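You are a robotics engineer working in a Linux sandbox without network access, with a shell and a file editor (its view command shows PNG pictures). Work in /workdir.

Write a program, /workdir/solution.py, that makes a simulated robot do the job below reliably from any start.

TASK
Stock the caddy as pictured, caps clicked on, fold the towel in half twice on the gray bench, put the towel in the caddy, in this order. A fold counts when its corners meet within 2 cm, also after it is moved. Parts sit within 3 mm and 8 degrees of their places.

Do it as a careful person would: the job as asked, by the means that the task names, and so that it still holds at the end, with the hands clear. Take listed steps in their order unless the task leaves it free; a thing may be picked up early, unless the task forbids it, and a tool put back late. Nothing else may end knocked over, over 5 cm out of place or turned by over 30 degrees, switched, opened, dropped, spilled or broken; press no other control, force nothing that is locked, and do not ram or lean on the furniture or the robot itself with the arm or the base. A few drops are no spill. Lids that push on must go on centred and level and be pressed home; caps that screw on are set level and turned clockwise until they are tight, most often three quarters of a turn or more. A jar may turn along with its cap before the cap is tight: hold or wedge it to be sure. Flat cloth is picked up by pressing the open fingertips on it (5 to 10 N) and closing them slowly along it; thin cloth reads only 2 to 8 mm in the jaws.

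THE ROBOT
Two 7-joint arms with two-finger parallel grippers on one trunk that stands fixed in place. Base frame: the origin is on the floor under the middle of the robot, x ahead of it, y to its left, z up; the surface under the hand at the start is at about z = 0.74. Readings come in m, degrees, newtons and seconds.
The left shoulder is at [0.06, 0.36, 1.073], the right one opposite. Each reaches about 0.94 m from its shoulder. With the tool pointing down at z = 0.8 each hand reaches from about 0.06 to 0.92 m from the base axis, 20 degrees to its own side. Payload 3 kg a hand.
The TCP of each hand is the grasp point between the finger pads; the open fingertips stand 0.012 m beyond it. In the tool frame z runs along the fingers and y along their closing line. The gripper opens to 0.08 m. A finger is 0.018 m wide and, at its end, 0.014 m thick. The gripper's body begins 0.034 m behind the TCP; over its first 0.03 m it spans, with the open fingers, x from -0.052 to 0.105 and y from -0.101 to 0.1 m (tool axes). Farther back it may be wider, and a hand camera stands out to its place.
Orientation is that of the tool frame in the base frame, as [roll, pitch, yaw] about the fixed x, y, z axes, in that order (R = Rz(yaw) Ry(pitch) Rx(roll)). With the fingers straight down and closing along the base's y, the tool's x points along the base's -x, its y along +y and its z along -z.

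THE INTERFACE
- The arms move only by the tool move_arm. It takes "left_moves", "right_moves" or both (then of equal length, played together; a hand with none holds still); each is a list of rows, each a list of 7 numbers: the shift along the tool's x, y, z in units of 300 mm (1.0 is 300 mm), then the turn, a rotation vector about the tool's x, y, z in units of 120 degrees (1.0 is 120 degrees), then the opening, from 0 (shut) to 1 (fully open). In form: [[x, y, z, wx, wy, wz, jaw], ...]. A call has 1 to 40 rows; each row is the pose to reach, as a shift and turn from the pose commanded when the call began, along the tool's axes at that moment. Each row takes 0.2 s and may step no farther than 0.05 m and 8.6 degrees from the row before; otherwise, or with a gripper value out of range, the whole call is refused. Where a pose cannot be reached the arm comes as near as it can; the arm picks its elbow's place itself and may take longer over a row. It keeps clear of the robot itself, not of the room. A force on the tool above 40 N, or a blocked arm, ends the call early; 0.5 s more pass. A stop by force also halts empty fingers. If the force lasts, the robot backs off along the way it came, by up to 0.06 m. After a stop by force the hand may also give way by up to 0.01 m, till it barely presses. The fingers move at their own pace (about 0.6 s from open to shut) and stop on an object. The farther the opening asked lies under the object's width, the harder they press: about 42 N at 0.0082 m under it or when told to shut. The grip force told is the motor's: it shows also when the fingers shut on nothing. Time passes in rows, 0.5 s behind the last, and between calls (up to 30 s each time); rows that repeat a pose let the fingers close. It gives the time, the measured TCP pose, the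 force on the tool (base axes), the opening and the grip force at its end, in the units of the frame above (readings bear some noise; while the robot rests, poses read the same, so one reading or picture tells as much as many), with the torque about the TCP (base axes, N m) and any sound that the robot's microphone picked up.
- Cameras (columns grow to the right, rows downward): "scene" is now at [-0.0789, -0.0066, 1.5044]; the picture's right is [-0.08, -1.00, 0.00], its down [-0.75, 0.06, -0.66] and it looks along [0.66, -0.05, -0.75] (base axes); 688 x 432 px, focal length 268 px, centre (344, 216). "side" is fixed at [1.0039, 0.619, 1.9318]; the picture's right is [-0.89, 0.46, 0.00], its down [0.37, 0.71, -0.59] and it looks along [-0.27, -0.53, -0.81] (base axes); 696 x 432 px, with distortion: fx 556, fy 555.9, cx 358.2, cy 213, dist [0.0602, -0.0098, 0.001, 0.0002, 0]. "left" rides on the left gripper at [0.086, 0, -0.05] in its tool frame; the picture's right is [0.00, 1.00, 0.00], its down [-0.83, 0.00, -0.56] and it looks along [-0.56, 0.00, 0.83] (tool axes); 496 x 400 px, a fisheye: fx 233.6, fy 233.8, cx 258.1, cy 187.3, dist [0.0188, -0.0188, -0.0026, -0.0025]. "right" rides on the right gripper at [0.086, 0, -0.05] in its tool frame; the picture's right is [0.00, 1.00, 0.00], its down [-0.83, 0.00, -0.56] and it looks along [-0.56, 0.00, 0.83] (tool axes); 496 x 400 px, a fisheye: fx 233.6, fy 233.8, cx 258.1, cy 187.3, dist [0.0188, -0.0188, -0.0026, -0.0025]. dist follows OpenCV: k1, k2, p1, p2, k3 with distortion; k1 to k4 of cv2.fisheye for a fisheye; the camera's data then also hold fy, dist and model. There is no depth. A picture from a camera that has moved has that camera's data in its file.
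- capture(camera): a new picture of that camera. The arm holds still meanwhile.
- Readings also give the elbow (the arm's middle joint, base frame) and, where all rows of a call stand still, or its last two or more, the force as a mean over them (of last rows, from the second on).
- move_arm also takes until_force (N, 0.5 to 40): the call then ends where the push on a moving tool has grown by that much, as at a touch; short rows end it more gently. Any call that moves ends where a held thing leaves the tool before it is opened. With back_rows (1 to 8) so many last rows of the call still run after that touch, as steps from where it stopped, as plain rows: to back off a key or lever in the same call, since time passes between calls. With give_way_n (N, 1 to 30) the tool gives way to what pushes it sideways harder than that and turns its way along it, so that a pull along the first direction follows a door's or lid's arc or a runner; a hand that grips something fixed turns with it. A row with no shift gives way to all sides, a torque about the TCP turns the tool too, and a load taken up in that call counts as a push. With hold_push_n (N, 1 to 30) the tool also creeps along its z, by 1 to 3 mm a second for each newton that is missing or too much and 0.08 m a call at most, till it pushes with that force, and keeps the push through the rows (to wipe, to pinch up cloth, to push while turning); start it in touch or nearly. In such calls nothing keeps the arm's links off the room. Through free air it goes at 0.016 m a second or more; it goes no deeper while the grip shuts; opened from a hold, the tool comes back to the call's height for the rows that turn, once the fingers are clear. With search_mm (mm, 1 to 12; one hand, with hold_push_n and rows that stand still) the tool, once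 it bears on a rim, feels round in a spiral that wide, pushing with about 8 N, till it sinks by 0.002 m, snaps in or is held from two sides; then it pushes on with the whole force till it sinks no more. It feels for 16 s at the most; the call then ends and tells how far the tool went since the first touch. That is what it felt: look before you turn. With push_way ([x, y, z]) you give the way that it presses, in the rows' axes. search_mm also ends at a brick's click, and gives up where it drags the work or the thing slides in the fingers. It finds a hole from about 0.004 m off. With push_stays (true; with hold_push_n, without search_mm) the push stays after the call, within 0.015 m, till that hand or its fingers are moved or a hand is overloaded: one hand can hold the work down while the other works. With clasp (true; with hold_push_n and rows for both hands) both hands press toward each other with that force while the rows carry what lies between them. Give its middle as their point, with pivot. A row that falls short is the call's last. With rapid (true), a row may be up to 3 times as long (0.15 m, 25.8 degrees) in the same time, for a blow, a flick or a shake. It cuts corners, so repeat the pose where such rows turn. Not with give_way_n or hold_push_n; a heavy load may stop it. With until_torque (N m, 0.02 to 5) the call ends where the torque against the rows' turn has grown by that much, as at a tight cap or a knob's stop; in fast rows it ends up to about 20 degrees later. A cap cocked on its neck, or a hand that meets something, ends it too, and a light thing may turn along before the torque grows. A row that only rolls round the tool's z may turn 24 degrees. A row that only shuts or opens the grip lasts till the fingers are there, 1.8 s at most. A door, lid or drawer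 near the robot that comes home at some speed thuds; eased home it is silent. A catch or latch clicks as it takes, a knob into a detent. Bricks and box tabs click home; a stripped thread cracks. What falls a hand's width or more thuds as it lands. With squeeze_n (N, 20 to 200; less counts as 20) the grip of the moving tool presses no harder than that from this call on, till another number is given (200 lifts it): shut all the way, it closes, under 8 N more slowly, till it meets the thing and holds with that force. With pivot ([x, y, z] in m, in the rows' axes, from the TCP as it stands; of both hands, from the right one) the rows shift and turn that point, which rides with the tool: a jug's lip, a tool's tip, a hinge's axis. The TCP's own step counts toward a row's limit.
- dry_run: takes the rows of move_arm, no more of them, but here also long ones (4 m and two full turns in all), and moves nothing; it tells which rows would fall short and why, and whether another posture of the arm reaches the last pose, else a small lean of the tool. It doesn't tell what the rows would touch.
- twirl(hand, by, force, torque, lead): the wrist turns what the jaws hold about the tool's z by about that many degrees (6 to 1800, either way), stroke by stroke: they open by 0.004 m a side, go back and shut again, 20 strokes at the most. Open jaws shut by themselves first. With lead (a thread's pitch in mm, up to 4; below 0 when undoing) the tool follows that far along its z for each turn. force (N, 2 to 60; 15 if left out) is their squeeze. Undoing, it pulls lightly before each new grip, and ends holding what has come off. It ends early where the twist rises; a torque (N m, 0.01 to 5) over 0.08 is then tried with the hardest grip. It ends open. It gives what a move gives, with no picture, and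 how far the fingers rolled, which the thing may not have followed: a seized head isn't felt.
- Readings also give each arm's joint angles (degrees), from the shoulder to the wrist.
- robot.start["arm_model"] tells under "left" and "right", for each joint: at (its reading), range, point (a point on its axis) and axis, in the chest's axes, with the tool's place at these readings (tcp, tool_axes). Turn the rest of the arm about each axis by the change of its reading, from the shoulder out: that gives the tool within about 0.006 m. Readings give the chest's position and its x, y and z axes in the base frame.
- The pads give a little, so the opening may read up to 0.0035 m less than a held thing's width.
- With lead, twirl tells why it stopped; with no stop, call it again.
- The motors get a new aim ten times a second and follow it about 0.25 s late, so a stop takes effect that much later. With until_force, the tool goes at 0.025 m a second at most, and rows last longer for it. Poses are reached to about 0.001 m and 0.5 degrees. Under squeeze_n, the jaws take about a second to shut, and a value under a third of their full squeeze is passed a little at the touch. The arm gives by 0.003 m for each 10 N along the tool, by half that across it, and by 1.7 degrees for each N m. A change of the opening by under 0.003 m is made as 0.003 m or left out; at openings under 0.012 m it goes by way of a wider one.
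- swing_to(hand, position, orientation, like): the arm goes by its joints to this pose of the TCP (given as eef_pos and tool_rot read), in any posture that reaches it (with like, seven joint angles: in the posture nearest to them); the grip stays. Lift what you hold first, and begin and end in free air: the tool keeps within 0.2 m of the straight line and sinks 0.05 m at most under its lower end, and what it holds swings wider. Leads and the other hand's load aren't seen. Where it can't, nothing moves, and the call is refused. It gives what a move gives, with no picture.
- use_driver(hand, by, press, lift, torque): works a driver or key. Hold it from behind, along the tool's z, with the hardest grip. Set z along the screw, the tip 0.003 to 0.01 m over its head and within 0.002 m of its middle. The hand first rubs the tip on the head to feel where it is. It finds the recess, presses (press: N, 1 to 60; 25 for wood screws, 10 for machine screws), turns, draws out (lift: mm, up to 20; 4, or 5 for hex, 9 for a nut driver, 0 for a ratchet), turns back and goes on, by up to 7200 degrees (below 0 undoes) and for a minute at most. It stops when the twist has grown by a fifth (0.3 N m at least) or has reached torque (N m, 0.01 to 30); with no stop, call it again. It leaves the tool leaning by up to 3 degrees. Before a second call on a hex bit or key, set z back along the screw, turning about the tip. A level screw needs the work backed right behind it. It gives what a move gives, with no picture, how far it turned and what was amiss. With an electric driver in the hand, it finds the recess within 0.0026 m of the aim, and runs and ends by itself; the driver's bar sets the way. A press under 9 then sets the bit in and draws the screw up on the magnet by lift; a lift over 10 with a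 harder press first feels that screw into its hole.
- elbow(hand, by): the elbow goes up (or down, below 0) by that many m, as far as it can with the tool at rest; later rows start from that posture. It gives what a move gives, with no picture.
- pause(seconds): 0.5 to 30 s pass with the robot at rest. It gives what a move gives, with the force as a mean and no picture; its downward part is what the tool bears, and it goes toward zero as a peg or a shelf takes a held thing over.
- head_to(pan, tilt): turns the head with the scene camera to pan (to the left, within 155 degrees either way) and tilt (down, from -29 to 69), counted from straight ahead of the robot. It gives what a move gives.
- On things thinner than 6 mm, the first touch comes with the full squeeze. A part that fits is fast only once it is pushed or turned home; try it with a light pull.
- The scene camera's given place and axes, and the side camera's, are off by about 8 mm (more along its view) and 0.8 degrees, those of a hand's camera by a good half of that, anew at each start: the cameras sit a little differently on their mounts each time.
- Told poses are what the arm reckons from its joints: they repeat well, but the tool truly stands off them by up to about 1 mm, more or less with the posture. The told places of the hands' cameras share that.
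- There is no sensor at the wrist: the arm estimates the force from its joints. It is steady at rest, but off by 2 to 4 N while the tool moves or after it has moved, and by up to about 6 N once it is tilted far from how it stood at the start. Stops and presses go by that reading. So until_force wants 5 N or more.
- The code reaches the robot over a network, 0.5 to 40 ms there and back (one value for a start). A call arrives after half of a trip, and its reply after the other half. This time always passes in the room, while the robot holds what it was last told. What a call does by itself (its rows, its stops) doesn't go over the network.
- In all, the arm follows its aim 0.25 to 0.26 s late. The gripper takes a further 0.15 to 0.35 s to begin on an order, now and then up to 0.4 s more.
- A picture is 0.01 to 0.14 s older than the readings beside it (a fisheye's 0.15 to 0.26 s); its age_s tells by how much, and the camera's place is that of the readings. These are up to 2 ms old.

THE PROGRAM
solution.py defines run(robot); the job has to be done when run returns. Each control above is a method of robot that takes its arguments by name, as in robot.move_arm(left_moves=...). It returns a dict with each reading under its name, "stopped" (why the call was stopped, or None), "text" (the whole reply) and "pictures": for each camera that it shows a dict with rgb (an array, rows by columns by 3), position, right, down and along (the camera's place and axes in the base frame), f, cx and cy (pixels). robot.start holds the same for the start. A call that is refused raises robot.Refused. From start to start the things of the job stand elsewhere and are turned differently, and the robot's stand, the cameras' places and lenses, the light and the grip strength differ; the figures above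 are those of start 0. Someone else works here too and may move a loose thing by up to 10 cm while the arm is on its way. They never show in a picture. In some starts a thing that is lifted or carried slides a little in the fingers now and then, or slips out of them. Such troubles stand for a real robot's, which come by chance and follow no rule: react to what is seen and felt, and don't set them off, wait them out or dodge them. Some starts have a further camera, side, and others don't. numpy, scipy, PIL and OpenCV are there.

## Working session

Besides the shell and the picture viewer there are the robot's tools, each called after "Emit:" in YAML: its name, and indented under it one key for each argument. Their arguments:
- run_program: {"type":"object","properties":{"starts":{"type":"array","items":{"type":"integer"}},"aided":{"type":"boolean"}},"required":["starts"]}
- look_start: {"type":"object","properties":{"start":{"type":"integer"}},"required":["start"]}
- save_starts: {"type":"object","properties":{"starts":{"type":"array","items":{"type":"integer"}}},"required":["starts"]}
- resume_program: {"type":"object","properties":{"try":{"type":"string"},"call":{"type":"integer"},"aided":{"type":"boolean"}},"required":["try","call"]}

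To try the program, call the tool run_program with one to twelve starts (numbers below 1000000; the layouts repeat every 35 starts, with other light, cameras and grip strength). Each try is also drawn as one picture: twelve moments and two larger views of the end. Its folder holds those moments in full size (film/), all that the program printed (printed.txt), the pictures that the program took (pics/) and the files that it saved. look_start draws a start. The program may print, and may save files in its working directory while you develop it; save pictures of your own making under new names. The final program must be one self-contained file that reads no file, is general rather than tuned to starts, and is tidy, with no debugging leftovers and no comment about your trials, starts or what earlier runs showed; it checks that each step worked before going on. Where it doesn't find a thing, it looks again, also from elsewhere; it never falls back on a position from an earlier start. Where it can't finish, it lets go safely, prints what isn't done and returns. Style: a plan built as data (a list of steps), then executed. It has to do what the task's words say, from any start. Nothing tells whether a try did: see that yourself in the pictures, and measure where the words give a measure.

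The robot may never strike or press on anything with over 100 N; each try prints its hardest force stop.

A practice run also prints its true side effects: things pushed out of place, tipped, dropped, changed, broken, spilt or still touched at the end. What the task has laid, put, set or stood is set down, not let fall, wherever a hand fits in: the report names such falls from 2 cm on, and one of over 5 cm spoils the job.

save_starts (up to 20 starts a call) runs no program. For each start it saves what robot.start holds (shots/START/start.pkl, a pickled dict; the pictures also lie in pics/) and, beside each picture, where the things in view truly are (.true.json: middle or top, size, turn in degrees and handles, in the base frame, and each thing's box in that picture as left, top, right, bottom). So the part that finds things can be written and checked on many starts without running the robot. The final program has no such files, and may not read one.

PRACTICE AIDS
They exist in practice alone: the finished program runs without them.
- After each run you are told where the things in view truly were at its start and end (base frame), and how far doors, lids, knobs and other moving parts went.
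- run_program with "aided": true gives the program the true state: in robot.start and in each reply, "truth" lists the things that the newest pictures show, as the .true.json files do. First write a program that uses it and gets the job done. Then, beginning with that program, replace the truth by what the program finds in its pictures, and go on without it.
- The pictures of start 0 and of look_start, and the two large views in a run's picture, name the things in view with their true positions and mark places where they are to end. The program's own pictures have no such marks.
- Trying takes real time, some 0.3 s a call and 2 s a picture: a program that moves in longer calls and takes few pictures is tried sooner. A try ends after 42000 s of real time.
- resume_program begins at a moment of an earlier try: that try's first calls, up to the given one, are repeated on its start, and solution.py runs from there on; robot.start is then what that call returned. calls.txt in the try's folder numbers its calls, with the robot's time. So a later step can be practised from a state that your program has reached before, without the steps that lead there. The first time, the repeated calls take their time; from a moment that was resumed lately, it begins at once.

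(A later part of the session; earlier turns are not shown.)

```bash
cd /workdir && wc -l src/*.py && cat src/a_geom.py src/d_motion.py
```

```text
   177 src/a_geom.py
   209 src/b_camera.py
   272 src/c_shapes.py
   122 src/d_motion.py
   280 src/e_scene.py
   478 src/f_stock.py
   398 src/g_cloth.py
    42 src/h_plan.py
  1978 total
"""Stock the caddy, fold the towel in half twice on the bench and lay it in the caddy."""
import copy
import dataclasses
import itertools

import cv2
import numpy as np
from scipy import ndimage, optimize, spatial
from scipy.spatial.transform import Rotation

X, Y, Z = np.eye(3)
HANDS = ("left", "right")
OTHER = {"left": "right", "right": "left"}
SIDE = {"left": 1, "right": -1}
BENCH = 0.74
OPEN = 0.08


# ---------------------------------------------------------------- geometry

def ramp(value, zero, one):
    return np.clip((value - zero) / (one - zero), 0, 1)


def unit(v):
    v = np.asarray(v, float)
    return v / np.linalg.norm(v, axis=-1, keepdims=True)


def norm(v):
    return np.linalg.norm(v, axis=-1)


def level(v):
    """The horizontal unit vector along v."""
    return unit([v[0], v[1], 0.0])


def at_height(p, z):
    return np.array([p[0], p[1], z])


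def turn(axis, degrees):
    return Rotation.from_rotvec(np.asarray(axis, float) * degrees, degrees=True).as_matrix()


def heading(degrees):
    return np.array([np.cos(np.radians(degrees)), np.sin(np.radians(degrees)), 0.0])


def bearing(v):
    return np.degrees(np.arctan2(v[1], v[0]))


def wrap(degrees, period=360.0):
    return (degrees + period / 2) % period - period / 2


def pose(p, rot):
    t = np.eye(4)
    t[:3, :3], t[:3, 3] = rot, p
    return t


def spun(axis, degrees):
    return pose((0, 0, 0), turn(axis, degrees))


def tilt_of(t):
    return np.degrees(np.arccos(np.clip(t[..., 2, 2], -1, 1)))


def shifted(t, by):
    return pose(t[:3, 3] + by, t[:3, :3])


def inverse(t):
    return pose(-t[:3, :3].T @ t[:3, 3], t[:3, :3].T)


def apply(t, points):
    return np.asarray(points) @ t[:3, :3].T + t[:3, 3]


def down(yaw=0.0, tilt=0.0):
    """Fingers down. At yaw 0 they close along y, the camera on the robot's side; tilt raises the camera."""
    return turn(Z, yaw) @ np.diag([-1.0, 1.0, -1.0]) @ turn(Y, tilt)


def angle_between(a, b):
    return np.degrees(Rotation.from_matrix(a[:3, :3].T @ b[:3, :3]).magnitude())


def blend(a, b, s):
    spin = Rotation.from_matrix(a[:3, :3].T @ b[:3, :3]).as_rotvec()
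    return pose(a[:3, 3] + (b[:3, 3] - a[:3, 3]) * s, a[:3, :3] @ Rotation.from_rotvec(spin * s).as_matrix())


class Arm:
    """Kinematics of one arm, for many postures at once; angles in radians."""

    def __init__(self, start, hand):
        model = start["arm_model"][hand]
        chest = pose(start["chest position"], np.array(start["chest axes"]).T)
        self.hand = hand
        self.zero = np.radians(model["at"])
        self.low, self.high = np.radians(model["range"]).T
        self.points = apply(chest, model["point"])
        self.axes = unit(np.array(model["axis"]) @ chest[:3, :3].T)
        self.tool = chest @ pose(model["tcp"], np.array(model["tool_axes"]).T)
        self.cross = np.array([np.cross(np.eye(3), a) for a in self.axes])
        self.base = self.points[0]

    def forward(self, q):
        """Tool rotations and places, and each joint's axis and point."""
        d = q - self.zero
        rot, pos = np.tile(np.eye(3), (len(q), 1, 1)), np.zeros((len(q), 3))
        axes, points = [], []
        for i, k in enumerate(self.cross):
            axes.append(rot @ self.axes[i])
            points.append(rot @ self.points[i] + pos)
            step = np.eye(3) + np.sin(d[:, i, None, None]) * k + (1 - np.cos(d[:, i, None, None])) * (k @ k)
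            rot = rot @ step
            pos = points[-1] - rot @ self.points[i]
        return rot @ self.tool[:3, :3], rot @ self.tool[:3, 3] + pos, np.stack(axes, 1), np.stack(points, 1)

    def cramped(self, targets):
        """From 0 to 1: how near the shoulder the wrist has to be, so that the elbow swings inward."""
        return ramp(norm(targets[:, :3, 3] - 0.2 * targets[:, :3, 2] - self.base), 0.37, 0.32)

    def seed(self, targets):
        """Elbow-up postures that face the targets, with the last joint turned to suit."""
        wrist = targets[:, :3, 3] - 0.2 * targets[:, :3, 2] - self.base
        inward = -SIDE[self.hand]
        swing = np.outer(self.cramped(targets), [-55 * inward, -70, 75 * inward, 55, 65 * inward, 0, 0])
        q = np.radians([0.0, 25, 0, 110, 0, 45, 0] + swing)
        q[:, 0] += np.arctan2(wrist[:, 1], wrist[:, 0]) * self.axes[0, 2]
        rot, _, axes, _ = self.forward(q)
        want, have, spin = targets[:, :3, 0], rot[:, :, 0], axes[:, 6]
        roll = np.arctan2(np.sum(np.cross(have, want) * spin, 1), np.sum(have * want, 1))
        middle = (self.low[6] + self.high[6]) / 2
        q[:, 6] = wrap(roll - middle, 2 * np.pi) + middle
        return q

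    def solve(self, targets, q=None, rounds=30):
        """Elbow-up postures for the targets, and the room (degrees) each leaves to the joints' ends."""
        targets = np.asarray(targets).reshape(-1, 4, 4)
        q = self.seed(targets) if q is None else np.array(np.broadcast_to(q, (len(targets), 7)))
        cramped = self.cramped(targets)
        for i in range(rounds + 1):
            rot, pos, axes, points = self.forward(q)
            spin = Rotation.from_matrix(targets[:, :3, :3] @ rot.transpose(0, 2, 1)).as_rotvec()
            error = np.hstack([targets[:, :3, 3] - pos, 0.3 * spin])
            if i == rounds:
                break
            jac = np.concatenate([np.cross(axes, pos[:, None] - points), 0.3 * axes], 2).transpose(0, 2, 1)
            jt = jac.transpose(0, 2, 1)
            inv = jt @ np.linalg.inv(jac @ jt + 2e-4 * np.eye(6))
            wish = np.zeros_like(q)
            if i < rounds - 6:
                wish[:, 2] = -0.5 * q[:, 2] * (1 - cramped)
                wish[:, 4] = (-1.3 * SIDE[self.hand] - q[:, 4]) * cramped
            step = wish + (inv @ (error - (jac @ wish[..., None])[..., 0])[..., None])[..., 0]
            q = q + step * np.minimum(1, 0.4 / (np.abs(step).max(1, keepdims=True) + 1e-9))
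        room = np.minimum(q - self.low, self.high - q)
        room[:, 3] = np.minimum(2 * room[:, 3], q[:, 3] - np.radians(30))
        return q, np.where(norm(error) < 0.001, np.degrees(room.min(1)), -1000 * norm(error))

    def eased(self, tool):
        """The pose, brought as far toward the shoulder or away from it as it takes neither to stretch nor to fold the arm."""
        reach = norm(tool[:3, 3] - 0.2 * tool[:3, 2] - self.base)
        inward = level(self.base - tool[:3, 3])
        if reach < 0.68:
            return shifted(tool, inward * min(reach - 0.3, 0))
        tools = np.array([shifted(tool, inward * by) for by in np.arange(0, 0.2, 0.01)])
        q, room = self.solve(tools, rounds=15)
        return tools[np.argmax((q[:, 3] > np.radians(38)) & (room > -1))]


# ---------------------------------------------------------------- motion

class Trouble(Exception):
    """A step cannot go on as planned."""


class Body:
    """Both arms, driven by poses in the base frame and openings in metres."""

    def __init__(self, robot):
        self.robot = robot
        self.reply = robot.start
        self.arms = {h: Arm(robot.start, h) for h in HANDS}
        self.jaw = {h: min(self.width(h), OPEN) for h in HANDS}
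        self.mount = {h: np.zeros(6) for h in HANDS}
        self.clicked = False

    def tcp(self, hand):
        rot = Rotation.from_euler("xyz", self.reply[hand + "_tool_rot"], degrees=True)
        return pose(self.reply[hand + "_eef_pos"], rot.as_matrix())

    def joints(self, hand):
        return np.radians(self.reply[hand + "_joint angles"])

    def width(self, hand):
        return self.reply[hand + "_gripper_width"]

    def force(self, hand):
        return np.array(self.reply[hand + "_force"])

    def rows(self, hand, path, jaws):
        steps = inverse(self.tcp(hand)) @ np.array(path)
        spins = Rotation.from_matrix(steps[:, :3, :3]).as_rotvec(degrees=True)
        return np.column_stack([steps[:, :3, 3] / 0.3, spins / 120, np.clip(jaws, 0, OPEN) / OPEN]).tolist()

    def play(self, paths, jaws, **options):
        """Runs one row for each pose, till one falls short; tells why it was stopped, if it was."""
        for first in range(0, len(jaws), 40):
            part, moves = slice(first, first + 40), {}
            for hand, path in paths.items():
                grip = [self.jaw[hand] if j is None else j for j in jaws[part]]
                moves[hand + "_moves"] = self.rows(hand, path[part], grip)
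                self.jaw[hand] = grip[-1]
            self.reply = self.robot.move_arm(**moves, **options)
            self.clicked |= "snap" in self.reply.get("heard", "")
            if self.reply["stopped"] or "out of reach" in self.reply["text"]:
                break
        return self.reply["stopped"]

    def could_follow(self, paths):
        """Whether the hands could travel to their paths and follow them together."""
        paths = {hand: self.route(hand, path[0], 0.95)[1:] + path[1:] for hand, path in paths.items()}
        moves = {hand + "_moves": self.rows(hand, path, [0.06] * len(path)) for hand, path in paths.items()}
        return "fall short" not in self.robot.dry_run(**moves)["text"]

    def move(self, goals, jaw=None, step=0.04, rows=1, **options):
        """Takes each hand through its pose or poses, the hands in step."""
        legs = {h: [self.tcp(h), *np.reshape(g, (-1, 4, 4))] for h, g in goals.items()}
        paths = {h: [] for h in goals}
        for ends in zip(*(zip(leg, leg[1:]) for leg in legs.values())):
            count = max(max(norm(b[:3, 3] - a[:3, 3]) / step, (a[2, 3] - b[2, 3]) / 0.022, angle_between(a, b) / 7.5, rows)
                        for a, b in ends)
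            for hand, (a, b) in zip(goals, ends):
                paths[hand] += [blend(a, b, s) for s in np.linspace(0, 1, int(np.ceil(count)) + 1)[1:]]
        return self.play(paths, [jaw] * len(paths[hand]), **options)

    def shift(self, hands, by, **options):
        return self.move({h: shifted(self.tcp(h), by) for h in hands}, **options)

    def route(self, hand, goal, height):
        """Up to the height, across and down, turning the way that the joints would."""
        arm, start, now = self.arms[hand], self.tcp(hand), self.joints(hand)
        a, b = (at_height(t[:3, 3], max(t[2, 3], height)) for t in (start, goal))
        shares = np.linspace(0, 1, 4)
        rots = arm.forward(now + shares[:, None] * (arm.solve(goal)[0] - now))[0]
        rots[0], rots[-1] = start[:3, :3], goal[:3, :3]
        return [arm.eased(pose(a + (b - a) * s, rot)) for s, rot in zip(shares, rots)] + [goal]

    def travel(self, goals, height=0.0, jaw=None):
        """A move through free air that has to arrive."""
        stopped = self.move({h: self.route(h, g, height) for h, g in goals.items()}, jaw)
        if stopped:
            raise Trouble(stopped)
        for hand, goal in goals.items():
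            if not self.is_at(hand, goal):
                self.unwind(hand, goal)

    def is_at(self, hand, goal):
        return norm(self.tcp(hand)[:3, 3] - goal[:3, 3]) < 0.008 and angle_between(self.tcp(hand), goal) < 3

    def rise(self, hand, height):
        tool = self.tcp(hand)
        if tool[2, 3] < height:
            self.move({hand: self.arms[hand].eased(shifted(tool, Z * (height - tool[2, 3])))}, step=0.025)

    def twist(self, hand):
        """By how many degrees the shoulder is off the plain elbow-up posture."""
        return np.degrees(abs(self.joints(hand) - self.arms[hand].solve(self.tcp(hand))[0][0])[:3].max())

    def unwind(self, hand, goal):
        """Reaches the goal from above by a swing into an elbow-up posture."""
        self.rise(hand, 0.97)
        high = self.arms[hand].eased(shifted(goal, Z * max(0.97 - goal[2, 3], 0)))
        try:
            self.reply = self.robot.swing_to(
                hand=hand, position=high[:3, 3].tolist(), like=np.degrees(self.arms[hand].solve(high)[0][0]).tolist(),
                orientation=Rotation.from_matrix(goal[:3, :3]).as_euler("xyz", degrees=True).tolist())
        except self.robot.Refused as refusal:
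            raise Trouble(f"the {hand} hand cannot get there: {refusal}") from None
        if self.move({hand: goal}) or not self.is_at(hand, goal):
            raise Trouble(f"the {hand} hand fell short")

    def rest(self):
        self.reply = self.robot.pause(seconds=0.5)

    def look(self, hand):
        """A picture of the hand's camera, taken once the arm has come to rest."""
        self.rest()
        picture = self.robot.capture(camera=hand)["pictures"][hand]
        return View(picture, hand, self.tcp(hand), self.width(hand)).corrected(self.mount[hand])
```

```bash
cd /workdir && cat src/e_scene.py src/h_plan.py
```

```text
# ---------------------------------------------------------------- what stands on the bench, and how to take it

@dataclasses.dataclass(eq=False)
class Thing:
    """place is in the base frame; seat, in the caddy's, is set once it is stocked; doubt is that of its turn, in degrees."""
    name: str
    kind: Kind
    colour: str
    place: np.ndarray = None
    seat: np.ndarray = None
    doubt: float = 0.0
    taken_from: list = dataclasses.field(default_factory=list)

    def cloud(self):
        return apply(self.place, self.kind.shape.cloud)

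    def covers(self, points):
        return np.all(abs(apply(inverse(self.place), points)[..., :2]) < self.kind.shape.cloud.max(0)[:2], -1)


@dataclasses.dataclass
class Carry:
    """A hand comes to reach, holds the thing at grasp (both in the thing's frame) and sets it down at goal."""
    thing: Thing
    hand: str
    grasp: np.ndarray
    reach: np.ndarray
    width: float
    opening: float
    goal: np.ndarray


def hand_parts(inner, opening):
    """Boxes that bound the hand, endless toward the wrist: x from, x to, |y| from, |y| to, z of the front."""
    a, b = inner / 2, opening / 2
    return np.array([(-0.009, 0.009, a, b + 0.0145, 0.012), (-0.0105, 0.0105, a, b + 0.021, -0.008),
                     (-0.0105, 0.0105, a, b + 0.027, -0.018), (-0.032, 0.032, 0, 0.102, -0.034),
                     (0, 0.106, 0, 0.018, -0.034), (-0.052, 0.05, 0, 0.05, -0.04)], np.float32)


def corners_of(parts, tools):
    local = np.array([(x, s * y, z) for *xs, y0, y1, z in parts for x in xs for y in (y0, y1) for s in (-1, 1)])
    return local @ tools[..., :3, :3].swapaxes(-1, -2) + tools[..., None, :3, 3]


def gap_to(parts, tools, points):
    """For each tool pose, the least distance from the hand's parts to the points."""
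    local = (points.astype(np.float32) - tools[:, None, :3, 3].astype(np.float32)) @ tools[:, :3, :3].astype(np.float32)
    x, y, z = local[..., 0], abs(local[..., 1]), local[..., 2]
    squares = [(x - np.clip(x, x0, x1)) ** 2 + (y - np.clip(y, y0, y1)) ** 2 + np.maximum(z - front, 0) ** 2
               for x0, x1, y0, y1, front in parts]
    return np.sqrt(np.min(squares, (0, 2), initial=1.0))


def backed(tool, by):
    return shifted(tool, -by * tool[:3, 2])


def grasps_of(kind, widths, spots, rolls=(0,)):
    """Grips across the thing's axis: the tool in its frame as it holds and as it takes, width, spin, pitch and cost.

    widths gives the width at each spin about the axis; each spot is (height, set back, set aside, cost)."""
    grasps = []
    for pitch, (height, back, aside, cost) in itertools.product(range(-180, 180, 5), spots):
        for spin, width in widths.items():
            tool = pose(height * Z, down(spin, pitch)) @ pose((aside, 0, -back), UPRIGHT)
            if gap_to(hand_parts(0, 0)[3:], tool[None], kind.shape.cloud[::3])[0] > 0.0025:
                grasps += [(tool, tool @ spun(X, roll), width, spin, pitch, cost + (roll != 0)) for roll in rolls]
    return [np.array(column) for column in zip(*grasps)]


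ROUND = range(0, 360, 15)
GRASPS = {
    BOTTLE: grasps_of(BOTTLE, dict.fromkeys(ROUND, 0.036), [(0.004, 0, 0, 0), (0.0125, 0, 0, 0.1), (0.0165, 0, 0, 0.4)] + [
        (height, back, 0, 1 + 60 * back) for height in (0.01, -0.004, -0.018, -0.03) for back in (0.002, 0.006, 0.0095)]),
    BLOCK: grasps_of(BLOCK, {0: 0.0246, 90: 0.0396, 180: 0.0246, 270: 0.0396},
                     [(0.012, 0.002, 0, 0), (0.012, 0.007, 0, 0.1), (0.02, 0.003, 0, 0.3), (0.02, 0.007, 0, 0.5)] +
                     [(height, 0.01, 0, 1) for height in (-0.018, 0, 0.018)], (0, -10, 10)),
    CAP: grasps_of(CAP, dict.fromkeys(ROUND, 0.026), [(0, back, 0, 30 * back) for back in (0.002, 0.0045, 0.007)] + [
        (0, back, aside, 1 + 50 * back) for back in (0.005, 0.009, 0.0125) for aside in (-0.005, 0, 0.005)], (0, -10, 10))}
GAZE = np.array([-0.44, 0.0, 0.9])


class Scene:
    """The things as last seen, and the room that they leave to a hand."""

    def __init__(self, arms):
        self.arms = arms
        self.towel, self.caddy = Thing("towel", TOWEL, "orange"), Thing("caddy", CADDY, "white")
        self.board, self.tub = Thing("board", BOARD, "wood"), Thing("tub", TUB, "blue")
        self.goods = [Thing("polish bottle", BOTTLE, "yellow"), Thing("cleaner bottle", BOTTLE, "green"),
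                      Thing("first cap", CAP, "black"), Thing("second cap", CAP, "black"),
                      Thing("red block", BLOCK, "red"), Thing("blue block", BLOCK, "blue")]
        self.leaflet = Thing("leaflet", LEAFLET, "white")
        self.middle = None
        self.shunned = {hand: [] for hand in HANDS}

    def named(self, name):
        return next(thing for thing in self.goods if thing.name == name)

    def nearer_hand(self, point):
        """The right hand wherever it has room to look round a point, else the left."""
        return "right" if norm((point - self.arms["right"].base)[:2]) < 0.66 else "left"

    def move_caddy(self, place):
        self.caddy.place = place
        for thing in self.goods:
            if thing.seat is not None:
                thing.place = place @ thing.seat

    def ground(self, points):
        """The height of what a thing would rest on under each point."""
        height = np.full(np.shape(points)[:-1], BENCH)
        for thing in (self.towel, self.board, self.tub, self.caddy):
            if thing.place is not None:
                height = np.where(thing.covers(points), thing.cloud()[:, 2].max(), height)
        if self.caddy.place is not None:
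            in_bay = np.all(abs(apply(inverse(self.caddy.place), points) - BAY)[..., :2] < BAY_SIZE / 2, -1)
            height = np.where(in_bay, self.caddy.place[2, 3] + BAY[2], height)
        return height

    def settled(self, kind, place):
        """The place, set flat on its ground where it nearly is so; a round thing that does not stand gets a level y."""
        rot, tilt, snap = place[:3, :3], tilt_of(place), 18 if kind is BOTTLE else 12
        if kind is not BLOCK and snap < tilt < 180 - snap:
            rot = turn(Z, bearing(rot[:, 2])) @ turn(Y, tilt)
        axis = np.argmax(abs(rot[2]))
        up = rot[:, axis] * np.sign(rot[2, axis])
        if up[2] > np.cos(np.radians(snap if kind is CAP or tilt < snap else 5)):
            rot = Rotation.from_rotvec(np.cross(up, Z) / np.sinc(np.arccos(min(up[2], 1)) / np.pi)).as_matrix() @ rot
            height = self.ground(place[:3, 3]) + kind.lift(rot)
            if abs(height - place[2, 3]) < 0.004:
                return pose(at_height(place[:3, 3], height), rot)
        return pose(place[:3, 3], rot)

    def obstacles(self, but=()):
        clouds = [t.cloud() for t in (*self.goods, self.tub) if t.place is not None and t not in but]
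        clouds += [apply(t.place, t.kind.shape.middles) for t in (self.board, self.caddy) if t.place is not None]
        return np.vstack(clouds + [np.zeros((1, 3))])

    def leaflet_gap(self, points):
        """How far the points keep from the leaflet; till it is found, from all the room behind the towel."""
        place, half = self.leaflet.place, 0.22
        if place is None:
            place, half = pose(self.middle + 0.225 * X, turn(Y, -70)), 0.35
        local = apply(inverse(place), points)
        return np.max([local[..., 2], abs(local[..., 1]) - half, points[..., 2] - BENCH - 0.28], 0)

    def leaflet_room(self, tools):
        """How far the open hand keeps from the leaflet at each pose."""
        parts = hand_parts(0, OPEN)
        gap = self.leaflet_gap(corners_of(parts, tools)).min(1)
        if self.leaflet.place is None:
            return gap
        return np.minimum(gap, gap_to(parts, tools, apply(self.leaflet.place, LEAFLET.shape.middles[::2])) - 0.005)

    def room(self, hand, tools):
        """Degrees left to the joints' ends; it runs out, too, toward the bench, what stands on it and the robot's body."""
        arm = self.arms[hand]
        q, room = arm.solve(tools)
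        wrist, flange = arm.forward(q)[3][:, 4], tools[:, :3, 3] - 0.2 * tools[:, :3, 2]
        things = spatial.cKDTree(self.obstacles())
        gaps = [wrist[:, 2] - BENCH - 0.1, self.leaflet_room(tools) - 0.01]
        for point, radius in (wrist, 0.1), (flange, 0.06):
            gaps += [self.leaflet_gap(point) - radius, things.query(point, distance_upper_bound=0.2)[0] - radius]
        for post, radius in (np.zeros(3), 0.14), (self.arms[OTHER[hand]].base, 0.21):
            gaps += [norm((point - post)[:, :2]) - radius for point in (wrist, flange)]
        gap = np.min(gaps, 0)
        return np.minimum(room, np.where(gap > 0, 5 + 500 * gap, 100 * gap - 1)), q

    def cost_of(self, hand, tools, width, but):
        """What speaks against each pose of a hand with its fingers just open around a thing, and its free room."""
        parts = hand_parts(width, width + 0.008)
        corners = corners_of(parts, tools)
        fine = (corners[..., 2] - self.ground(corners)).min(1) > 0.002 + 0.012 * abs(tools[:, 2, 1])
        for failed in self.shunned[hand]:
            fine &= (norm(tools[:, :3, 3] - failed[:3, 3]) > 0.03) | (np.sum(tools[:, :3, :3] * failed[:3, :3], (1, 2)) < 2.6)
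        fine = np.flatnonzero(fine)
        cost, gap = np.full(len(tools), np.inf), np.zeros(len(tools))
        if len(fine):
            room, q = self.room(hand, tools[fine])
            for by in -0.1 * tools[fine, :3, 2], 0.08 * Z:
                away = tools[fine]
                away[:, :3, 3] += by
                room = np.minimum(room, self.arms[hand].solve(away, q, 8)[1] + 3)
            points = self.obstacles(but)
            points = points[spatial.cKDTree(tools[fine, :3, 3]).query(points)[0] < 0.17]
            gap[fine] = gap_to(parts, tools[fine], points)
            roll = abs(np.degrees(q[:, 6] - (self.arms[hand].low[6] + self.arms[hand].high[6]) / 2))
            lean = 180 - tilt_of(tools[fine])
            cost[fine] = np.where((room > 5) & (gap[fine] > 0.002) & (lean < 76), (lean / 40) ** 2 + lean / 100 + roll / 400
                                  + 2 * ramp(room, 15, 5) + 2 * ramp(gap[fine], 0.012, 0.002) ** 2, np.inf)
        return cost, gap

    def plan(self, thing, hands, goals, pitches=180, awkward=False):
        """The best way to carry the thing to one of the places that goals(spin) lists; None if there is none."""
        grasps, reaches, widths, spins, pitch, extra = GRASPS[thing.kind]
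        places = [thing.place] + [thing.place @ spun(X, 180)] * (thing.kind is BLOCK)
        picks = []
        for hand, place, width in itertools.product(hands, places, np.unique(widths)):
            tools = place @ reaches
            each = np.flatnonzero((widths == width) & (abs(pitch) <= pitches) & ((extra >= 1) == awkward)
                                  & (tilt_of(tools) > (145 if awkward else 120)) & (abs(tools[:, 2, 1]) < 0.3))
            cost, gap = self.cost_of(hand, tools[each], width, [thing])
            cost += extra[each] + 3 * abs(tools[each, 2, 1])
            picks += [(c, hand, place, k, g) for c, k, g in zip(cost, each, gap) if np.isfinite(c)]
        best, least, known = None, np.inf, {}
        for cost, hand, place, k, gap in sorted(picks, key=lambda pick: pick[0]):
            if cost >= least:
                break
            options = np.array(goals(spins[k]))
            tools = options @ grasps[k]
            key = hand, widths[k], np.round(tools[0] + 1e-6, 4).tobytes()
            if key not in known:
                known[key] = self.cost_of(hand, tools, widths[k], [thing])[0]
            total = cost + known[key] + abs(wrap(tilt_of(options), 90)) / 8
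            if total.min() < least:
                least, best = total.min(), (place, Carry(
                    thing, hand, grasps[k], reaches[k], widths[k], widths[k] + np.clip(gap + 0.005, 0.008, 0.022),
                    options[total.argmin()]))
        if best is None:
            return None
        thing.place = best[0]
        return best[1]

    def headroom(self, path, held=None):
        """The height at which a hand, with what it holds, clears everything along the path."""
        path = np.array([blend(a, b, s) for a, b in zip(path, path[1:]) for s in np.linspace(0, 1, 5)])
        points = self.obstacles([held.thing] if held else [])
        lean = np.sin(np.radians(tilt_of(path))).max()
        near = spatial.cKDTree(path[:, :2, 3]).query(points[:, :2])[0] < 0.14 + 0.15 * lean
        lowest = corners_of(hand_parts(0, OPEN), path)[..., 2].min(1)
        if held:
            lowest = np.minimum(lowest, [apply(t, held.thing.kind.shape.cloud)[:, 2].min() for t in path @ inverse(held.grasp)])
        return points[near, 2].max(initial=BENCH + 0.02) + 0.02 + (path[:, 2, 3] - lowest).max()

    def free_spots(self, thing, ready):
        """Level spots with room about them: a few on hard ground, and one on the towel, which creeps under a load.

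        A thing that is ready for its seat needs little room, but the right hand has to reach it; any other needs a new spot."""
        spots = self.middle + np.mgrid[-0.12:0.15:0.02, -0.12:0.51:0.02, 0:1].reshape(3, -1).T
        heights = self.ground(spots[:, None] + np.insert(circle(0.064, 12), 2, 0, 1))
        spots[:, 2] = heights[:, 0]
        others = self.obstacles([thing])
        free = spatial.cKDTree(others[others[:, 2] > BOARD_TOP + 0.002, :2]).query(spots[:, :2])[0]
        stretch = {hand: abs(norm((spots - arm.base)[:, :2]) - 0.56) for hand, arm in self.arms.items()}
        near, far = np.sort(list(stretch.values()), 0)
        on_towel = self.towel.covers(spots[:, None] + np.insert(circle(0.11, 12), 2, 0, 1))
        soft = on_towel.all(1)
        even = (np.ptp(heights, 1) == 0) & (soft == on_towel.any(1))
        for old in [] if ready else [thing.place[:3, 3], *thing.taken_from[-2:]]:
            even &= norm((spots - old)[:, :2]) > 0.07
        costs = np.where(even, 3 * np.maximum(0.13 - free, 0) + np.maximum(far if ready else near, 0.08), np.inf)
        fit = (free > 0.065) & (stretch["right"] < 0.2) if ready else (free > 0.115) & (near < 0.13)
        hard = []
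        for i in np.argsort(costs):
            if even[i] and fit[i] and not soft[i] and all(norm(spots[i] - spot) > 0.07 for spot in hard):
                hard.append(spots[i])
        return hard[:3], [spots[np.argmin(costs + 10 * ~soft + far)]]

    def stage(self, thing, spots, leans):
        """Places on the spots with the thing leaning so about the fingers' closing line; if lying, its top toward the robot."""
        def goals(spin):
            rots = [turn(Y, lean) @ turn(Z, -spin) for lean in leans]
            return [pose(spot + Z * lift, turned_rot) for spot in spots for rot, lift in zip(rots, map(thing.kind.lift, rots))
                    for turned_rot in turned(rot, 0, 360, 20) if abs(rot[2, 2]) > 0.5 or turned_rot[0, 2] < -0.3]
        return goals

    def viewpoint(self, hand, target, yaw, tilt, distance):
        """The pose in reach that comes nearest to showing the target from that side and distance."""
        changes = np.array(list(itertools.product(range(-180, 180, 20), (0, 15, -12), (0, 0.05, 0.1, 0.2))))
        inward = level(self.arms[hand].base - target)
        rots = [down(yaw + turn_by, tilt + tilt_by) for turn_by, tilt_by, _ in changes]
        tools = np.array([pose(target - rot @ (GAZE * distance + CAMERA) + inward * back, rot)
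                          for rot, back in zip(rots, changes[:, 2])])
        tools[:, 2, 3] = np.maximum(tools[:, 2, 3], 0.875)
        room = self.room(hand, tools)[0]
        return tools[np.argmin(abs(changes) @ (1 / 30, 1 / 15, 15) + 2 * ramp(room, 15, 3) + np.maximum(3 - room, 0) * 10)]


# ---------------------------------------------------------------- the job

PLAN = [
    ("find the work", Folder.find_towel),
    ("look the bench over", Folder.survey),
    ("stock the polish bottle", Folder.stock, "polish bottle"),
    ("stock the cleaner bottle", Folder.stock, "cleaner bottle"),
    ("cap the polish bottle", Folder.stock, "first cap", "polish bottle"),
    ("cap the cleaner bottle", Folder.stock, "second cap", "cleaner bottle"),
    ("stock the red block", Folder.stock, "red block"),
    ("stock the blue block", Folder.stock, "blue block"),
    ("fold the towel in half", Folder.fold_once),
    ("fold it in half again", Folder.fold_again),
    ("stroke it flat", Folder.smooth),
    ("slide it next to the caddy", Folder.line_up),
    ("draw it into the caddy", Folder.draw_in),
    ("lay it flat in the bay", Folder.square_up),
]
TRIES = 4


def carry_out(worker, what, step, *arguments):
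    """Tries a step, each time after the first with free hands and a new look; tells whether it is done."""
    for attempt in range(TRIES):
        try:
            if attempt:
                worker.free_hands()
                worker.look_again()
            step(worker, *arguments)
            return True
        except (Trouble, worker.body.robot.Refused) as trouble:
            print(f"{what}: {trouble}")
    return False


def run(robot):
    worker = Folder(robot)
    undone = list(itertools.dropwhile(lambda step: carry_out(worker, *step), PLAN))
    worker.free_hands()
    print("Not done: " + ", ".join(step[0] for step in undone) if undone else "Done.")
```

```bash
cd /workdir && cat src/f_stock.py
```

```text
# ---------------------------------------------------------------- looking around

# Where each hand looks, from the towel's middle: (ahead, to the left), yaw, tilt, distance.
GOODS_TOUR = [((-0.04, 0.31), 0, 10, 0.29), ((-0.04, 0.31), -90, 10, 0.29), ((-0.04, 0.29), -175, 15, 0.29),
              ((-0.06, 0.12), -170, 0, 0.23), ((0.0, 0.1), -85, 20, 0.24), ((-0.08, 0.14), 0, 0, 0.23)]
CADDY_TOUR = [((-0.04, -0.03), 0, 10, 0.29), ((-0.02, -0.03), 90, 10, 0.29), ((0.0, -0.05), 175, 15, 0.29),
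              ((-0.08, -0.25), 170, 0, 0.23), ((0.0, -0.25), 85, 20, 0.24), ((-0.08, -0.25), 0, 0, 0.23)]
FLAT = (0.006, 0.006, 0.0002, 0.2, 0.2, 6)
SLID = (0.006, 0.006, 0.0002, 0.2, 0.2, 0.01)
SURE = 5


class Lookout:
    """Finds things with the cameras and takes the hands about above them."""

    def __init__(self, robot):
        self.body = Body(robot)
        self.scene = Scene(self.body.arms)
        self.held = None

    def go(self, goals, jaw=None):
        paths = [[self.body.tcp(hand), *self.body.route(hand, goal, 0)] for hand, goal in goals.items()]
        self.body.travel(goals, max(self.scene.headroom(path, self.held) for path in paths), jaw)

    def parking(self, hand):
        return pose((0.38, 0.5 * SIDE[hand], 1.05), down(-60 * SIDE[hand]))

    def park(self, hand):
        """Takes the empty hand aside, and its arm into a plain posture."""
        if not self.body.is_at(hand, self.parking(hand)):
            self.go({hand: self.parking(hand)}, OPEN)
        if self.body.twist(hand) > 15:
            self.body.unwind(hand, self.parking(hand))

    def make_way(self, hand):
        """Parks the other hand, and this one, too, if it is empty and its arm has wound itself up."""
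        self.park(OTHER[hand])
        if not self.held and self.body.twist(hand) > 90:
            self.park(hand)

    def tour(self, tours):
        """The hands' views from each of their stations."""
        views = {hand: [] for hand in tours}
        for stations in zip(*tours.values()):
            self.go({hand: self.scene.viewpoint(hand, self.scene.middle + (*offset, 0), *how)
                     for hand, (offset, *how) in zip(tours, stations)}, OPEN)
            for hand in tours:
                views[hand].append(self.body.look(hand))
        return views

    def look_at(self, hand, target, yaw, tilt=0, distance=0.2):
        self.make_way(hand)
        self.go({hand: self.scene.viewpoint(hand, target, yaw, tilt, distance)}, None if self.held else OPEN)
        return self.body.look(hand)

    def find_towel(self):
        """Finds the towel, about which the work lies, with the head's camera."""
        robot = self.body.robot
        for pan, tilt in (None, None), (0, 45), (-25, 45), (25, 45), (0, 60):
            if pan is not None:
                self.body.travel({hand: self.parking(hand) for hand in HANDS}, 1.0)
                robot.head_to(pan=pan, tilt=tilt)
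            view = View(robot.capture(camera="scene")["pictures"]["scene"])
            grid = np.mgrid[0.1:1.1:0.01, -0.8:0.8:0.01, BENCH:1].transpose(1, 2, 3, 0)[:, :, 0]
            orange = view.sample("orange", grid)
            votes = 2 * ndimage.uniform_filter(orange, 32) - ndimage.uniform_filter(orange, 42)
            if votes.max() > 0.9:
                self.scene.middle = grid.reshape(-1, 3)[votes.argmax()]
                self.scene.towel.place = pose(self.scene.middle + 0.001 * Z, UPRIGHT)
                return
        raise Trouble("the towel is not in sight")

    def survey(self):
        """Sights the hand cameras in and finds everything."""
        for hand in HANDS:
            if self.body.twist(hand) > 45:
                self.park(hand)
        views = self.tour({"left": GOODS_TOUR, "right": CADDY_TOUR})
        for hand in HANDS:
            if not self.body.mount[hand].any():
                self.body.mount[hand] = calibrate(views[hand])
                views[hand] = [view.corrected(self.body.mount[hand]) for view in views[hand]]
        scene = self.scene
        if self.find_flat(scene.towel, views["left"][3:] + views["right"][:3], scene.middle, 0.12) and scene.caddy.place is None:
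            scene.middle = at_height(scene.towel.place[:3, 3], BENCH)
        self.find_leaflet(views["left"][3:] + views["right"][:3])
        self.find_flat(scene.board, views["left"][:3], scene.middle + 0.32 * Y, 0.14)
        self.find_flat(scene.tub, views["left"][:3], scene.middle + (0.15, 0.48, 0), 0.18)
        if not self.find_flat(scene.caddy, [self.unhidden(v) for v in views["right"][3:]], scene.middle - 0.33 * Y, 0.12):
            self.find_caddy()
        scene.move_caddy(scene.caddy.place)
        loose = [thing for thing in scene.goods if thing.seat is None]
        for thing in loose:
            thing.place = None
        self.find_loose(loose, views["left"], (-0.23, 0.0), (0.27, 0.62))
        self.find_loose([thing for thing in loose if thing.place is None], views["right"], (-0.23, -0.55), (0.27, 0.1))
        for thing in loose:
            if thing.place is not None and (thing.kind is CAP or (thing.kind is BOTTLE and tilt_of(thing.place) < 5)):
                thing.doubt = 180

    def find_flat(self, thing, views, near, span):
        fits = [hunt(thing.kind, thing.colour, views, near, span)]
        if thing.place is not None:
            fits.append(refine(thing.kind.shape, thing.colour, views, thing.place, FLAT, reaches=(9, 5, 3, 2)))
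        place, share = max(fits, key=lambda fit: fit[1])
        if share > thing.kind.sure:
            thing.place = place
        return share > thing.kind.sure

    def find_leaflet(self, views):
        """Finds the line of the leaflet's foot, then its ends."""
        place = hunt(LEAFLET, "white", views, self.scene.middle + 0.305 * X, 0.065)[0]
        shifts = np.outer(np.arange(-0.15, 0.15, 0.004), place[:3, 1])
        place = shifted(place, shifts[contrast(LEAFLET.shape, "white", views, place, shifts, 0.005).argmax()])
        place, share = refine(LEAFLET.shape, "white", views, place, FLAT)
        if share > LEAFLET.sure:
            self.scene.leaflet.place = place

    def find_caddy(self):
        near = self.scene.middle - 0.33 * Y if self.scene.caddy.place is None else self.scene.caddy.place[:3, 3]
        views = []
        for yaw in 90, 0, 160:
            views.append(self.unhidden(self.look_at("right", near - 0.05 * X, yaw, 10, 0.28)))
            if len(views) > 1 and self.find_flat(self.scene.caddy, views, near, 0.14):
                return self.scene.move_caddy(self.scene.caddy.place)
        raise Trouble("the caddy is not in sight")

    def follow_caddy(self, view):
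        """Takes down a small shift of the caddy; tells whether the view shows it about where it was."""
        place, share = refine(CADDY.shape, "white", [self.unhidden(view)], self.scene.caddy.place, FLAT, reaches=(8, 5, 3, 2))
        if share > CADDY.sure:
            self.scene.move_caddy(place)
        return share > CADDY.sure

    def unhidden(self, view, but=None):
        """The view without what is held and what stands in the caddy."""
        if self.held:
            view = view.without(apply(view.tool @ inverse(self.held.grasp), self.held.thing.kind.shape.cloud))
        for thing in self.scene.goods:
            if thing.seat is not None and thing is not but:
                view = view.without(thing.cloud())
        return view

    def find_loose(self, things, views, low, high):
        """Looks for the things between two corners, counted from the towel's middle."""
        scene, fits = self.scene, {}
        for thing in things:
            kind, colour = thing.kind, thing.colour
            if colour not in fits:
                spots = blobs(colour, views, scene.middle[:2] + low, scene.middle[:2] + high, 0.03 if kind is CAP else 0.05)
                fits[colour] = [hunt(kind, colour, views, spot, 0.032 if kind is BOTTLE else 0.016,
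                                     (0.001, max(scene.ground(spot), BOARD_TOP) - BENCH)) for spot in spots]
            taken = [t.place[:3, 3] for t in scene.goods if t.place is not None and t is not thing]
            free = [(place, share) for place, share in fits[colour]
                    if share > kind.sure and all(norm((place[:3, 3] - p)[:2]) > 0.015 for p in taken)
                    and any(view.sample(colour, apply(place, 0.6 * kind.shape.cloud)).mean() > 0.1 for view in views)]
            if free:
                self.note(thing, max(free, key=lambda fit: fit[1])[0], views)

    def note(self, thing, place, views):
        """Takes down a loose thing's place, with the way that a cap opens or a label faces."""
        place = refine(thing.kind.shape, thing.colour, views, self.scene.settled(thing.kind, place), FLAT, reaches=(3, 2))[0]
        thing.place, thing.doubt = self.scene.settled(thing.kind, place), 0
        if thing.kind is CAP:
            place, evidence = hollow_end_down(thing.place, views)
            thing.place, thing.doubt = self.scene.settled(CAP, place), 180 * (evidence < 0.6)
        if thing.kind is BOTTLE and tilt_of(thing.place) < 5:
            thing.place, thing.doubt = label_forward(thing.place, thing.colour, views)

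    def look_around(self, thing, hand):
        """Finds a thing anew near where it was, from two sides, or three while its label or hollow is unseen."""
        near, views = thing.place[:3, 3], []
        corner = (near - self.scene.middle)[:2]
        facing = bearing(-self.body.tcp(hand)[:3, 0])
        yaws = bearing(near - self.body.arms[hand].base) + np.array([-55, 55, -150 * SIDE[hand]])
        for yaw in sorted(yaws[:2], key=lambda yaw: abs(wrap(yaw - facing))) + [yaws[2]]:
            views.append(self.unhidden(self.look_at(hand, near, yaw, -15 if thing.kind is BOTTLE else -5, 0.2)))
            if len(views) > 1:
                thing.place = None
                self.find_loose([thing], views, corner - 0.13, corner + 0.13)
                if thing.place is not None and thing.doubt <= SURE:
                    return
        if thing.place is None:
            raise Trouble(f"the {thing.name} is not where it was")
        thing.doubt *= thing.doubt > 2 * SURE


# ---------------------------------------------------------------- stocking the caddy

CAP_ON_NECK = 0.0405
SQUEEZE = {BOTTLE: 30, BLOCK: 30, CAP: 200}
PLAY = {BOTTLE: 0.0024, BLOCK: 0.0014, CAP: 0.002}
PROBES = [(0, 0), (1, 0), (-1, 0), (0, 1), (0, -1), (1.5, 1), (-1.5, -1), (1.5, -1), (-1.5, 1)]
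MEETING = np.array([0.45, 0.0, 1.0])
STILL = (0.001, 0.001, 0.0002, 0.2, 0.2, 0.5)


class Stocker(Lookout):
    """Brings the goods to their seats, by way of a free spot where one grip will not do."""

    def seat_of(self, thing, bottle):
        """Where the thing belongs, in the base frame."""
        if bottle:
            return pose(bottle.place[:3, 3] + CAP_ON_NECK * Z, UPRIGHT)
        spot = (*POCKETS[thing.colour], BAY[2] + thing.kind.lift(UPRIGHT))
        return self.scene.caddy.place @ pose(spot, turn(Z, 180 if thing.kind is BOTTLE else 90))

    def stock(self, name, on=None):
        thing, bottle = self.scene.named(name), on and self.scene.named(on)
        for moves in range(8):
            if thing.place is None:
                raise Trouble(f"the {name} is not in sight")
            if thing.seat is not None and (self.press_cap(thing) if bottle else self.check_seat(thing)):
                return
            if thing.doubt > SURE:
                self.look_around(thing, self.scene.nearer_hand(thing.place[:3, 3]))
            carry, finish = self.next_carry(thing, bottle, bold=moves > 0)
            if self.pick(carry):
                finish(carry)
        raise Trouble(f"the {name} cannot be brought to its seat")

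    def next_carry(self, thing, bottle, bold):
        """The next move toward the seat and its second half; if bold, an awkward grip comes before a mere change of spot."""
        scene, seat = self.scene, self.seat_of(thing, bottle)
        turns = {BOTTLE: [0], BLOCK: [0, 180], CAP: ROUND}[thing.kind]
        if thing.doubt <= SURE:
            carry = scene.plan(thing, ["right"], lambda spin: [seat @ spun(Z, a - spin * (len(turns) > 2)) for a in turns], 15)
            if carry:
                return carry, lambda carry: self.insert(carry, bottle)
        if thing.kind is CAP and tilt_of(thing.place) > 125:
            for awkward, hand in itertools.product((False, True), HANDS):
                carry = scene.plan(thing, [hand], lambda spin: [thing.place], awkward=awkward)
                if carry:
                    return carry, self.turn_over
        others = [t for t in scene.goods if t is not thing and t.seat is None and t.place is not None]
        others = [t for t in others if norm(t.place[:3, 3] - thing.place[:3, 3]) < 0.13]
        others.sort(key=lambda t: norm(t.place[:3, 3] - thing.place[:3, 3]))
        ways = [(thing, 0, False)] + [(thing, 0, True)] * bold + [(thing, 90, False), (thing, 0, True), (thing, 90, True)]
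        ways += [(t, lean, awkward) for awkward in (False, True) for t in others for lean in (0, 90, 180)]
        for mover, lean, awkward in ways:
            leans = [side + off for side in {lean, wrap(-lean)} for off in ((0, -7, 7, -14, 14) if mover.kind is CAP else (0,))]
            for spots in filter(len, scene.free_spots(mover, ready=mover is thing and lean == 0)):
                carry = scene.plan(mover, HANDS, scene.stage(mover, spots, leans), awkward=awkward)
                if carry:
                    return carry, self.set_down
        raise Trouble(f"no grip is free on the {thing.name}")

    def pick(self, carry):
        """Takes the thing, unless a last look shows it elsewhere than planned."""
        body, thing, hand = self.body, carry.thing, carry.hand
        self.make_way(hand)
        self.scene.shunned[hand].append(thing.place @ carry.reach)
        self.go({hand: backed(thing.place @ carry.reach, 0.1)}, carry.opening)
        self.scene.shunned[hand].pop()
        unturned = thing.kind is BOTTLE and tilt_of(thing.place) < 5
        place, share = refine(thing.kind.shape, thing.colour, [body.look(hand)], thing.place, SLID if unturned else FLAT)
        if share < 0.7 * thing.kind.sure or norm(place[:3, 3] - thing.place[:3, 3]) > 0.005:
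            self.look_around(thing, hand)
            return False
        tool = place @ carry.reach
        body.move({hand: backed(tool, 0.065)})
        if body.move({hand: tool}, until_force=9) or norm(body.tcp(hand)[:3, 3] - tool[:3, 3]) > 0.003:
            body.move({hand: backed(tool, 0.1)})
            self.scene.shunned[hand].append(tool)
            raise Trouble(f"something is in the way to the {thing.name}")
        body.move({hand: tool}, jaw=0, rows=3, squeeze_n=SQUEEZE[thing.kind])
        self.held = carry
        thing.taken_from.append(place[:3, 3])
        self.check_grip()
        body.shift([hand], 0.02 * Z, step=0.01)
        self.check_grip()
        return True

    def check_grip(self):
        if abs(self.body.width(self.held.hand) + 0.001 - self.held.width) > 0.004:
            raise Trouble(f"the {self.held.thing.name} is not in the grip")

    def bring(self, aim):
        """Carries the held thing to the pose that aim() gives for its grip; returns the view from there."""
        for _ in range(4):
            try:
                self.go({self.held.hand: aim()})
                return self.look_at_grip()
            except Trouble as trouble:
                self.look_at_grip()
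                if "blocked" in str(trouble):
                    break
        raise Trouble(f"the {self.held.thing.name} cannot be carried there")

    def look_at_grip(self):
        """A view that tells whether the held thing has slid in the fingers."""
        carry, thing = self.held, self.held.thing
        view = self.body.look(carry.hand)
        self.check_grip()
        guess = view.tool @ inverse(carry.grasp)
        place, gain = in_fingers(thing.kind.shape, view, guess)
        slid = (place[:3, 3] - guess[:3, 3]) @ view.tool[:3, :3]
        if gain > (0.15 if thing.kind is BOTTLE else 0.05):
            askew = abs(slid[0]) > 0.004 or angle_between(place, guess) > 6
            guess = place if askew else shifted(guess, slid[2] * view.tool[:3, 2])
        if thing.kind is BOTTLE and tilt_of(guess) < 20:
            guess = guess @ spun(Z, label_turn(guess, view) or 0)
        carry.grasp = inverse(guess) @ view.tool
        return view

    def let_go(self):
        carry, hand = self.held, self.held.hand
        carry.thing.place = self.body.tcp(hand) @ inverse(carry.grasp)
        self.body.move({hand: self.body.tcp(hand)}, jaw=carry.width + 0.01)
        self.held = None
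        self.body.shift([hand], 0.07 * Z, step=0.015)

    def set_down(self, carry):
        """Sets the held thing down at the carry's goal without pressing it, and finds it there."""
        body, hand, thing = self.body, carry.hand, carry.thing
        planned = carry.goal @ carry.grasp

        def aim(above):
            tool = planned
            if thing.kind is not CAP and tilt_of(carry.goal) < 10:
                lean = np.cross((tool @ inverse(carry.grasp))[:3, 2], Z) @ tool[:3, 1]
                tool = tool @ spun(Y, np.degrees(lean))
            lowest = min(apply(tool @ inverse(carry.grasp), thing.kind.shape.cloud)[:, 2].min(),
                         corners_of(hand_parts(0, carry.opening), tool)[:, 2].min())
            return shifted(tool, (self.scene.ground(carry.goal[:3, 3]) + above - lowest) * Z)

        self.bring(lambda: aim(0.03))
        body.move({hand: aim(0.01)}, step=0.01)
        body.move({hand: aim(0.002)}, step=0.002, until_force=5)
        self.let_go()
        self.look_around(thing, hand)

    def turn_over(self, carry):
        """Passes the held cap to the other hand, which takes it crosswise from its closed end and sets it down."""
        body, scene, cap, giver = self.body, self.scene, carry.thing, carry.hand
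        taker = OTHER[giver]
        giving, taking = (turn(Y, roll) @ down(90 * SIDE[hand], 90) for hand, roll in ((giver, -45), (taker, -135)))

        def offer():
            return pose(MEETING, giving @ turn(Y, -np.degrees(np.arctan2(carry.grasp[2, 0], carry.grasp[2, 2]))))

        def take(short):
            return backed(pose((body.tcp(giver) @ inverse(carry.grasp))[:3, 3], taking), short)

        self.bring(offer)
        self.go({giver: offer()})
        self.go({taker: take(0.1)}, carry.width + 0.022)
        self.look_at_grip()
        body.move({taker: take(0.04)})
        if body.move({taker: take(0.007)}, until_force=9):
            body.move({taker: take(0.1)})
            raise Trouble(f"the {cap.name} cannot be passed on")
        body.move({taker: body.tcp(taker)}, jaw=0, rows=3, squeeze_n=SQUEEZE[CAP])
        if abs(body.width(taker) + 0.001 - carry.width) > 0.004:
            body.move({taker: body.tcp(taker)}, jaw=carry.width + 0.022)
            body.move({taker: take(0.1)})
            raise Trouble(f"the {cap.name} cannot be passed on")
        body.move({giver: body.tcp(giver)}, jaw=carry.width + 0.02)
        body.move({giver: backed(body.tcp(giver), 0.1)}, step=0.02)
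        grasp = pose(0.007 * Z, down())
        self.held = carry = Carry(cap, taker, grasp, grasp, carry.width, carry.width + 0.01, None)
        self.make_way(taker)
        for spots in filter(len, scene.free_spots(cap, ready=True)):
            goals = np.array(scene.stage(cap, spots, [0])(0))
            cost = scene.cost_of(taker, goals @ grasp, carry.width, [cap])[0]
            if np.isfinite(cost.min()):
                carry.goal = goals[cost.argmin()]
                return self.set_down(carry)
        raise Trouble(f"no spot is free for the {cap.name}")

    def aside(self):
        """A free spot for the held thing, in reach of the hand that holds it."""
        hard, soft = self.scene.free_spots(self.held.thing, ready=self.held.hand == "right")
        return next((spot for spot in hard if norm((spot - self.body.arms[self.held.hand].base)[:2]) < 0.76), soft[0])

    def insert(self, carry, bottle):
        """Sets the held thing into its pocket or onto its bottle."""
        body, scene, thing, hand = self.body, self.scene, carry.thing, carry.hand
        depth = 0.012 if bottle else POCKET_DEPTH
        turn_in_seat = inverse(self.seat_of(thing, bottle)) @ carry.goal

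        def aim(above):
            return shifted(self.seat_of(thing, bottle) @ turn_in_seat @ carry.grasp, above * Z)

        def over_caddy():
            return aim(0.04) if bottle else shifted(aim(0.1), 0.04 * scene.caddy.place[:3, 0])

        if not self.follow_caddy(self.bring(over_caddy)):
            self.find_caddy()
            self.bring(over_caddy)
        for _ in range(2):
            if not np.isfinite(scene.cost_of(hand, aim(0)[None], carry.width, [thing, bottle])[0][0]):
                break
            body.move({hand: [aim(body.tcp(hand)[2, 3] - aim(0)[2, 3]), aim(depth + 0.015)]})
            view = self.look_at_grip()
            if bottle:
                bottle.place = refine(BOTTLE.shape, bottle.colour, [self.unhidden(view, bottle)], bottle.place, STILL)[0]
            else:
                scene.move_caddy(refine(CADDY.shape, "white", [self.unhidden(view)], scene.caddy.place, STILL)[0])
            body.clicked = False
            if self.feel_in(aim(0), depth):
                if bottle and not body.clicked:
                    body.move({hand: body.tcp(hand)}, rows=8, hold_push_n=28, push_way=(-body.tcp(hand)[2, :3]).tolist())
                self.let_go()
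                thing.seat = inverse(scene.caddy.place) @ self.seat_of(thing, bottle)
                return scene.move_caddy(scene.caddy.place)
        raise Trouble(f"the {thing.name} does not go in")

    def feel_in(self, home, depth):
        """Lowers the held thing gently toward home, and round about it where it meets the rim; tells whether it sank."""
        body, hand = self.body, self.held.hand
        ahead = level(home[:3, 0]) * PLAY[self.held.thing.kind]
        clear = []
        for x, y in PROBES:
            tool = shifted(home, x * ahead + y * np.cross(Z, ahead))
            if body.move({hand: clear + [shifted(tool, (depth + 0.003) * Z)]}, step=0.01, until_force=15):
                break
            body.move({hand: shifted(tool, -0.003 * Z)}, step=0.002, until_force=6)
            if 0.004 < body.tcp(hand)[2, 3] - home[2, 3] < depth - 0.005:
                body.move({hand: body.tcp(hand)}, rows=8, hold_push_n=12, push_way=(-tool[2, :3]).tolist())
            self.check_grip()
            if body.tcp(hand)[2, 3] - home[2, 3] < depth - 0.008:
                return True
            clear = [shifted(tool, (depth + 0.002) * Z)]
        body.shift([hand], 0.015 * Z, step=0.005)
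        return False

    def check_seat(self, thing):
        """Looks from the side whether the thing stands in its pocket; a bottle whose label faces off is loose again."""
        scene, side = self.scene, -np.sign(POCKETS[thing.colour][1] - 0.06)
        for yaw, tilt in (80 * side, -10), (0, 0), (130 * side, -10):
            view = self.look_at("right", thing.place[:3, 3], yaw, tilt, 0.2)
            self.follow_caddy(view)
            view = self.unhidden(view, thing)
            place, share = refine(thing.kind.shape, thing.colour, [view], thing.place, SLID)
            if share > 0.7 * thing.kind.sure and norm(place[:3, 3] - thing.place[:3, 3]) < 0.004:
                off = (thing.kind is BOTTLE and label_turn(place, view)) or 0
                if abs(off) > 5.5:
                    thing.place, thing.seat = scene.caddy.place @ thing.seat @ spun(Z, off), None
                return abs(off) <= 5.5
        thing.seat = None
        raise Trouble(f"the {thing.name} is not in its seat")

    def press_cap(self, cap):
        """Presses the cap with both fingertips unless it has been heard to click."""
        body = self.body
        top = pose(cap.place[:3, 3] + 0.02 * Z, body.tcp("right")[:3, :3])
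        for _ in range(2):
            if body.clicked:
                break
            self.go({"right": shifted(top, 0.015 * Z)}, 0.013)
            body.move({"right": shifted(top, -0.004 * Z)}, until_force=6)
            body.move({"right": body.tcp("right")}, rows=10, hold_push_n=30)
            body.shift(["right"], 0.04 * Z, step=0.01)
        if not body.clicked:
            cap.seat = None
            raise Trouble(f"the {cap.name} does not click")
        return True

    def free_hands(self):
        """Lets go of what is held at a free spot, and raises the hands."""
        body = self.body
        if self.held and body.width(self.held.hand) > 0.008:
            hand = self.held.hand
            body.shift([hand], 0.03 * Z, step=0.01)
            above = pose(self.aside() + 0.13 * Z, body.tcp(hand)[:3, :3])
            body.move({hand: body.route(hand, above, 0.96)})
            body.shift([hand], -0.115 * Z, until_force=5)
            self.let_go()
        self.held = None
        for hand in HANDS * 2:
            body.rise(hand, 0.93)

    def look_again(self):
        if self.scene.middle is not None:
            self.survey()
```

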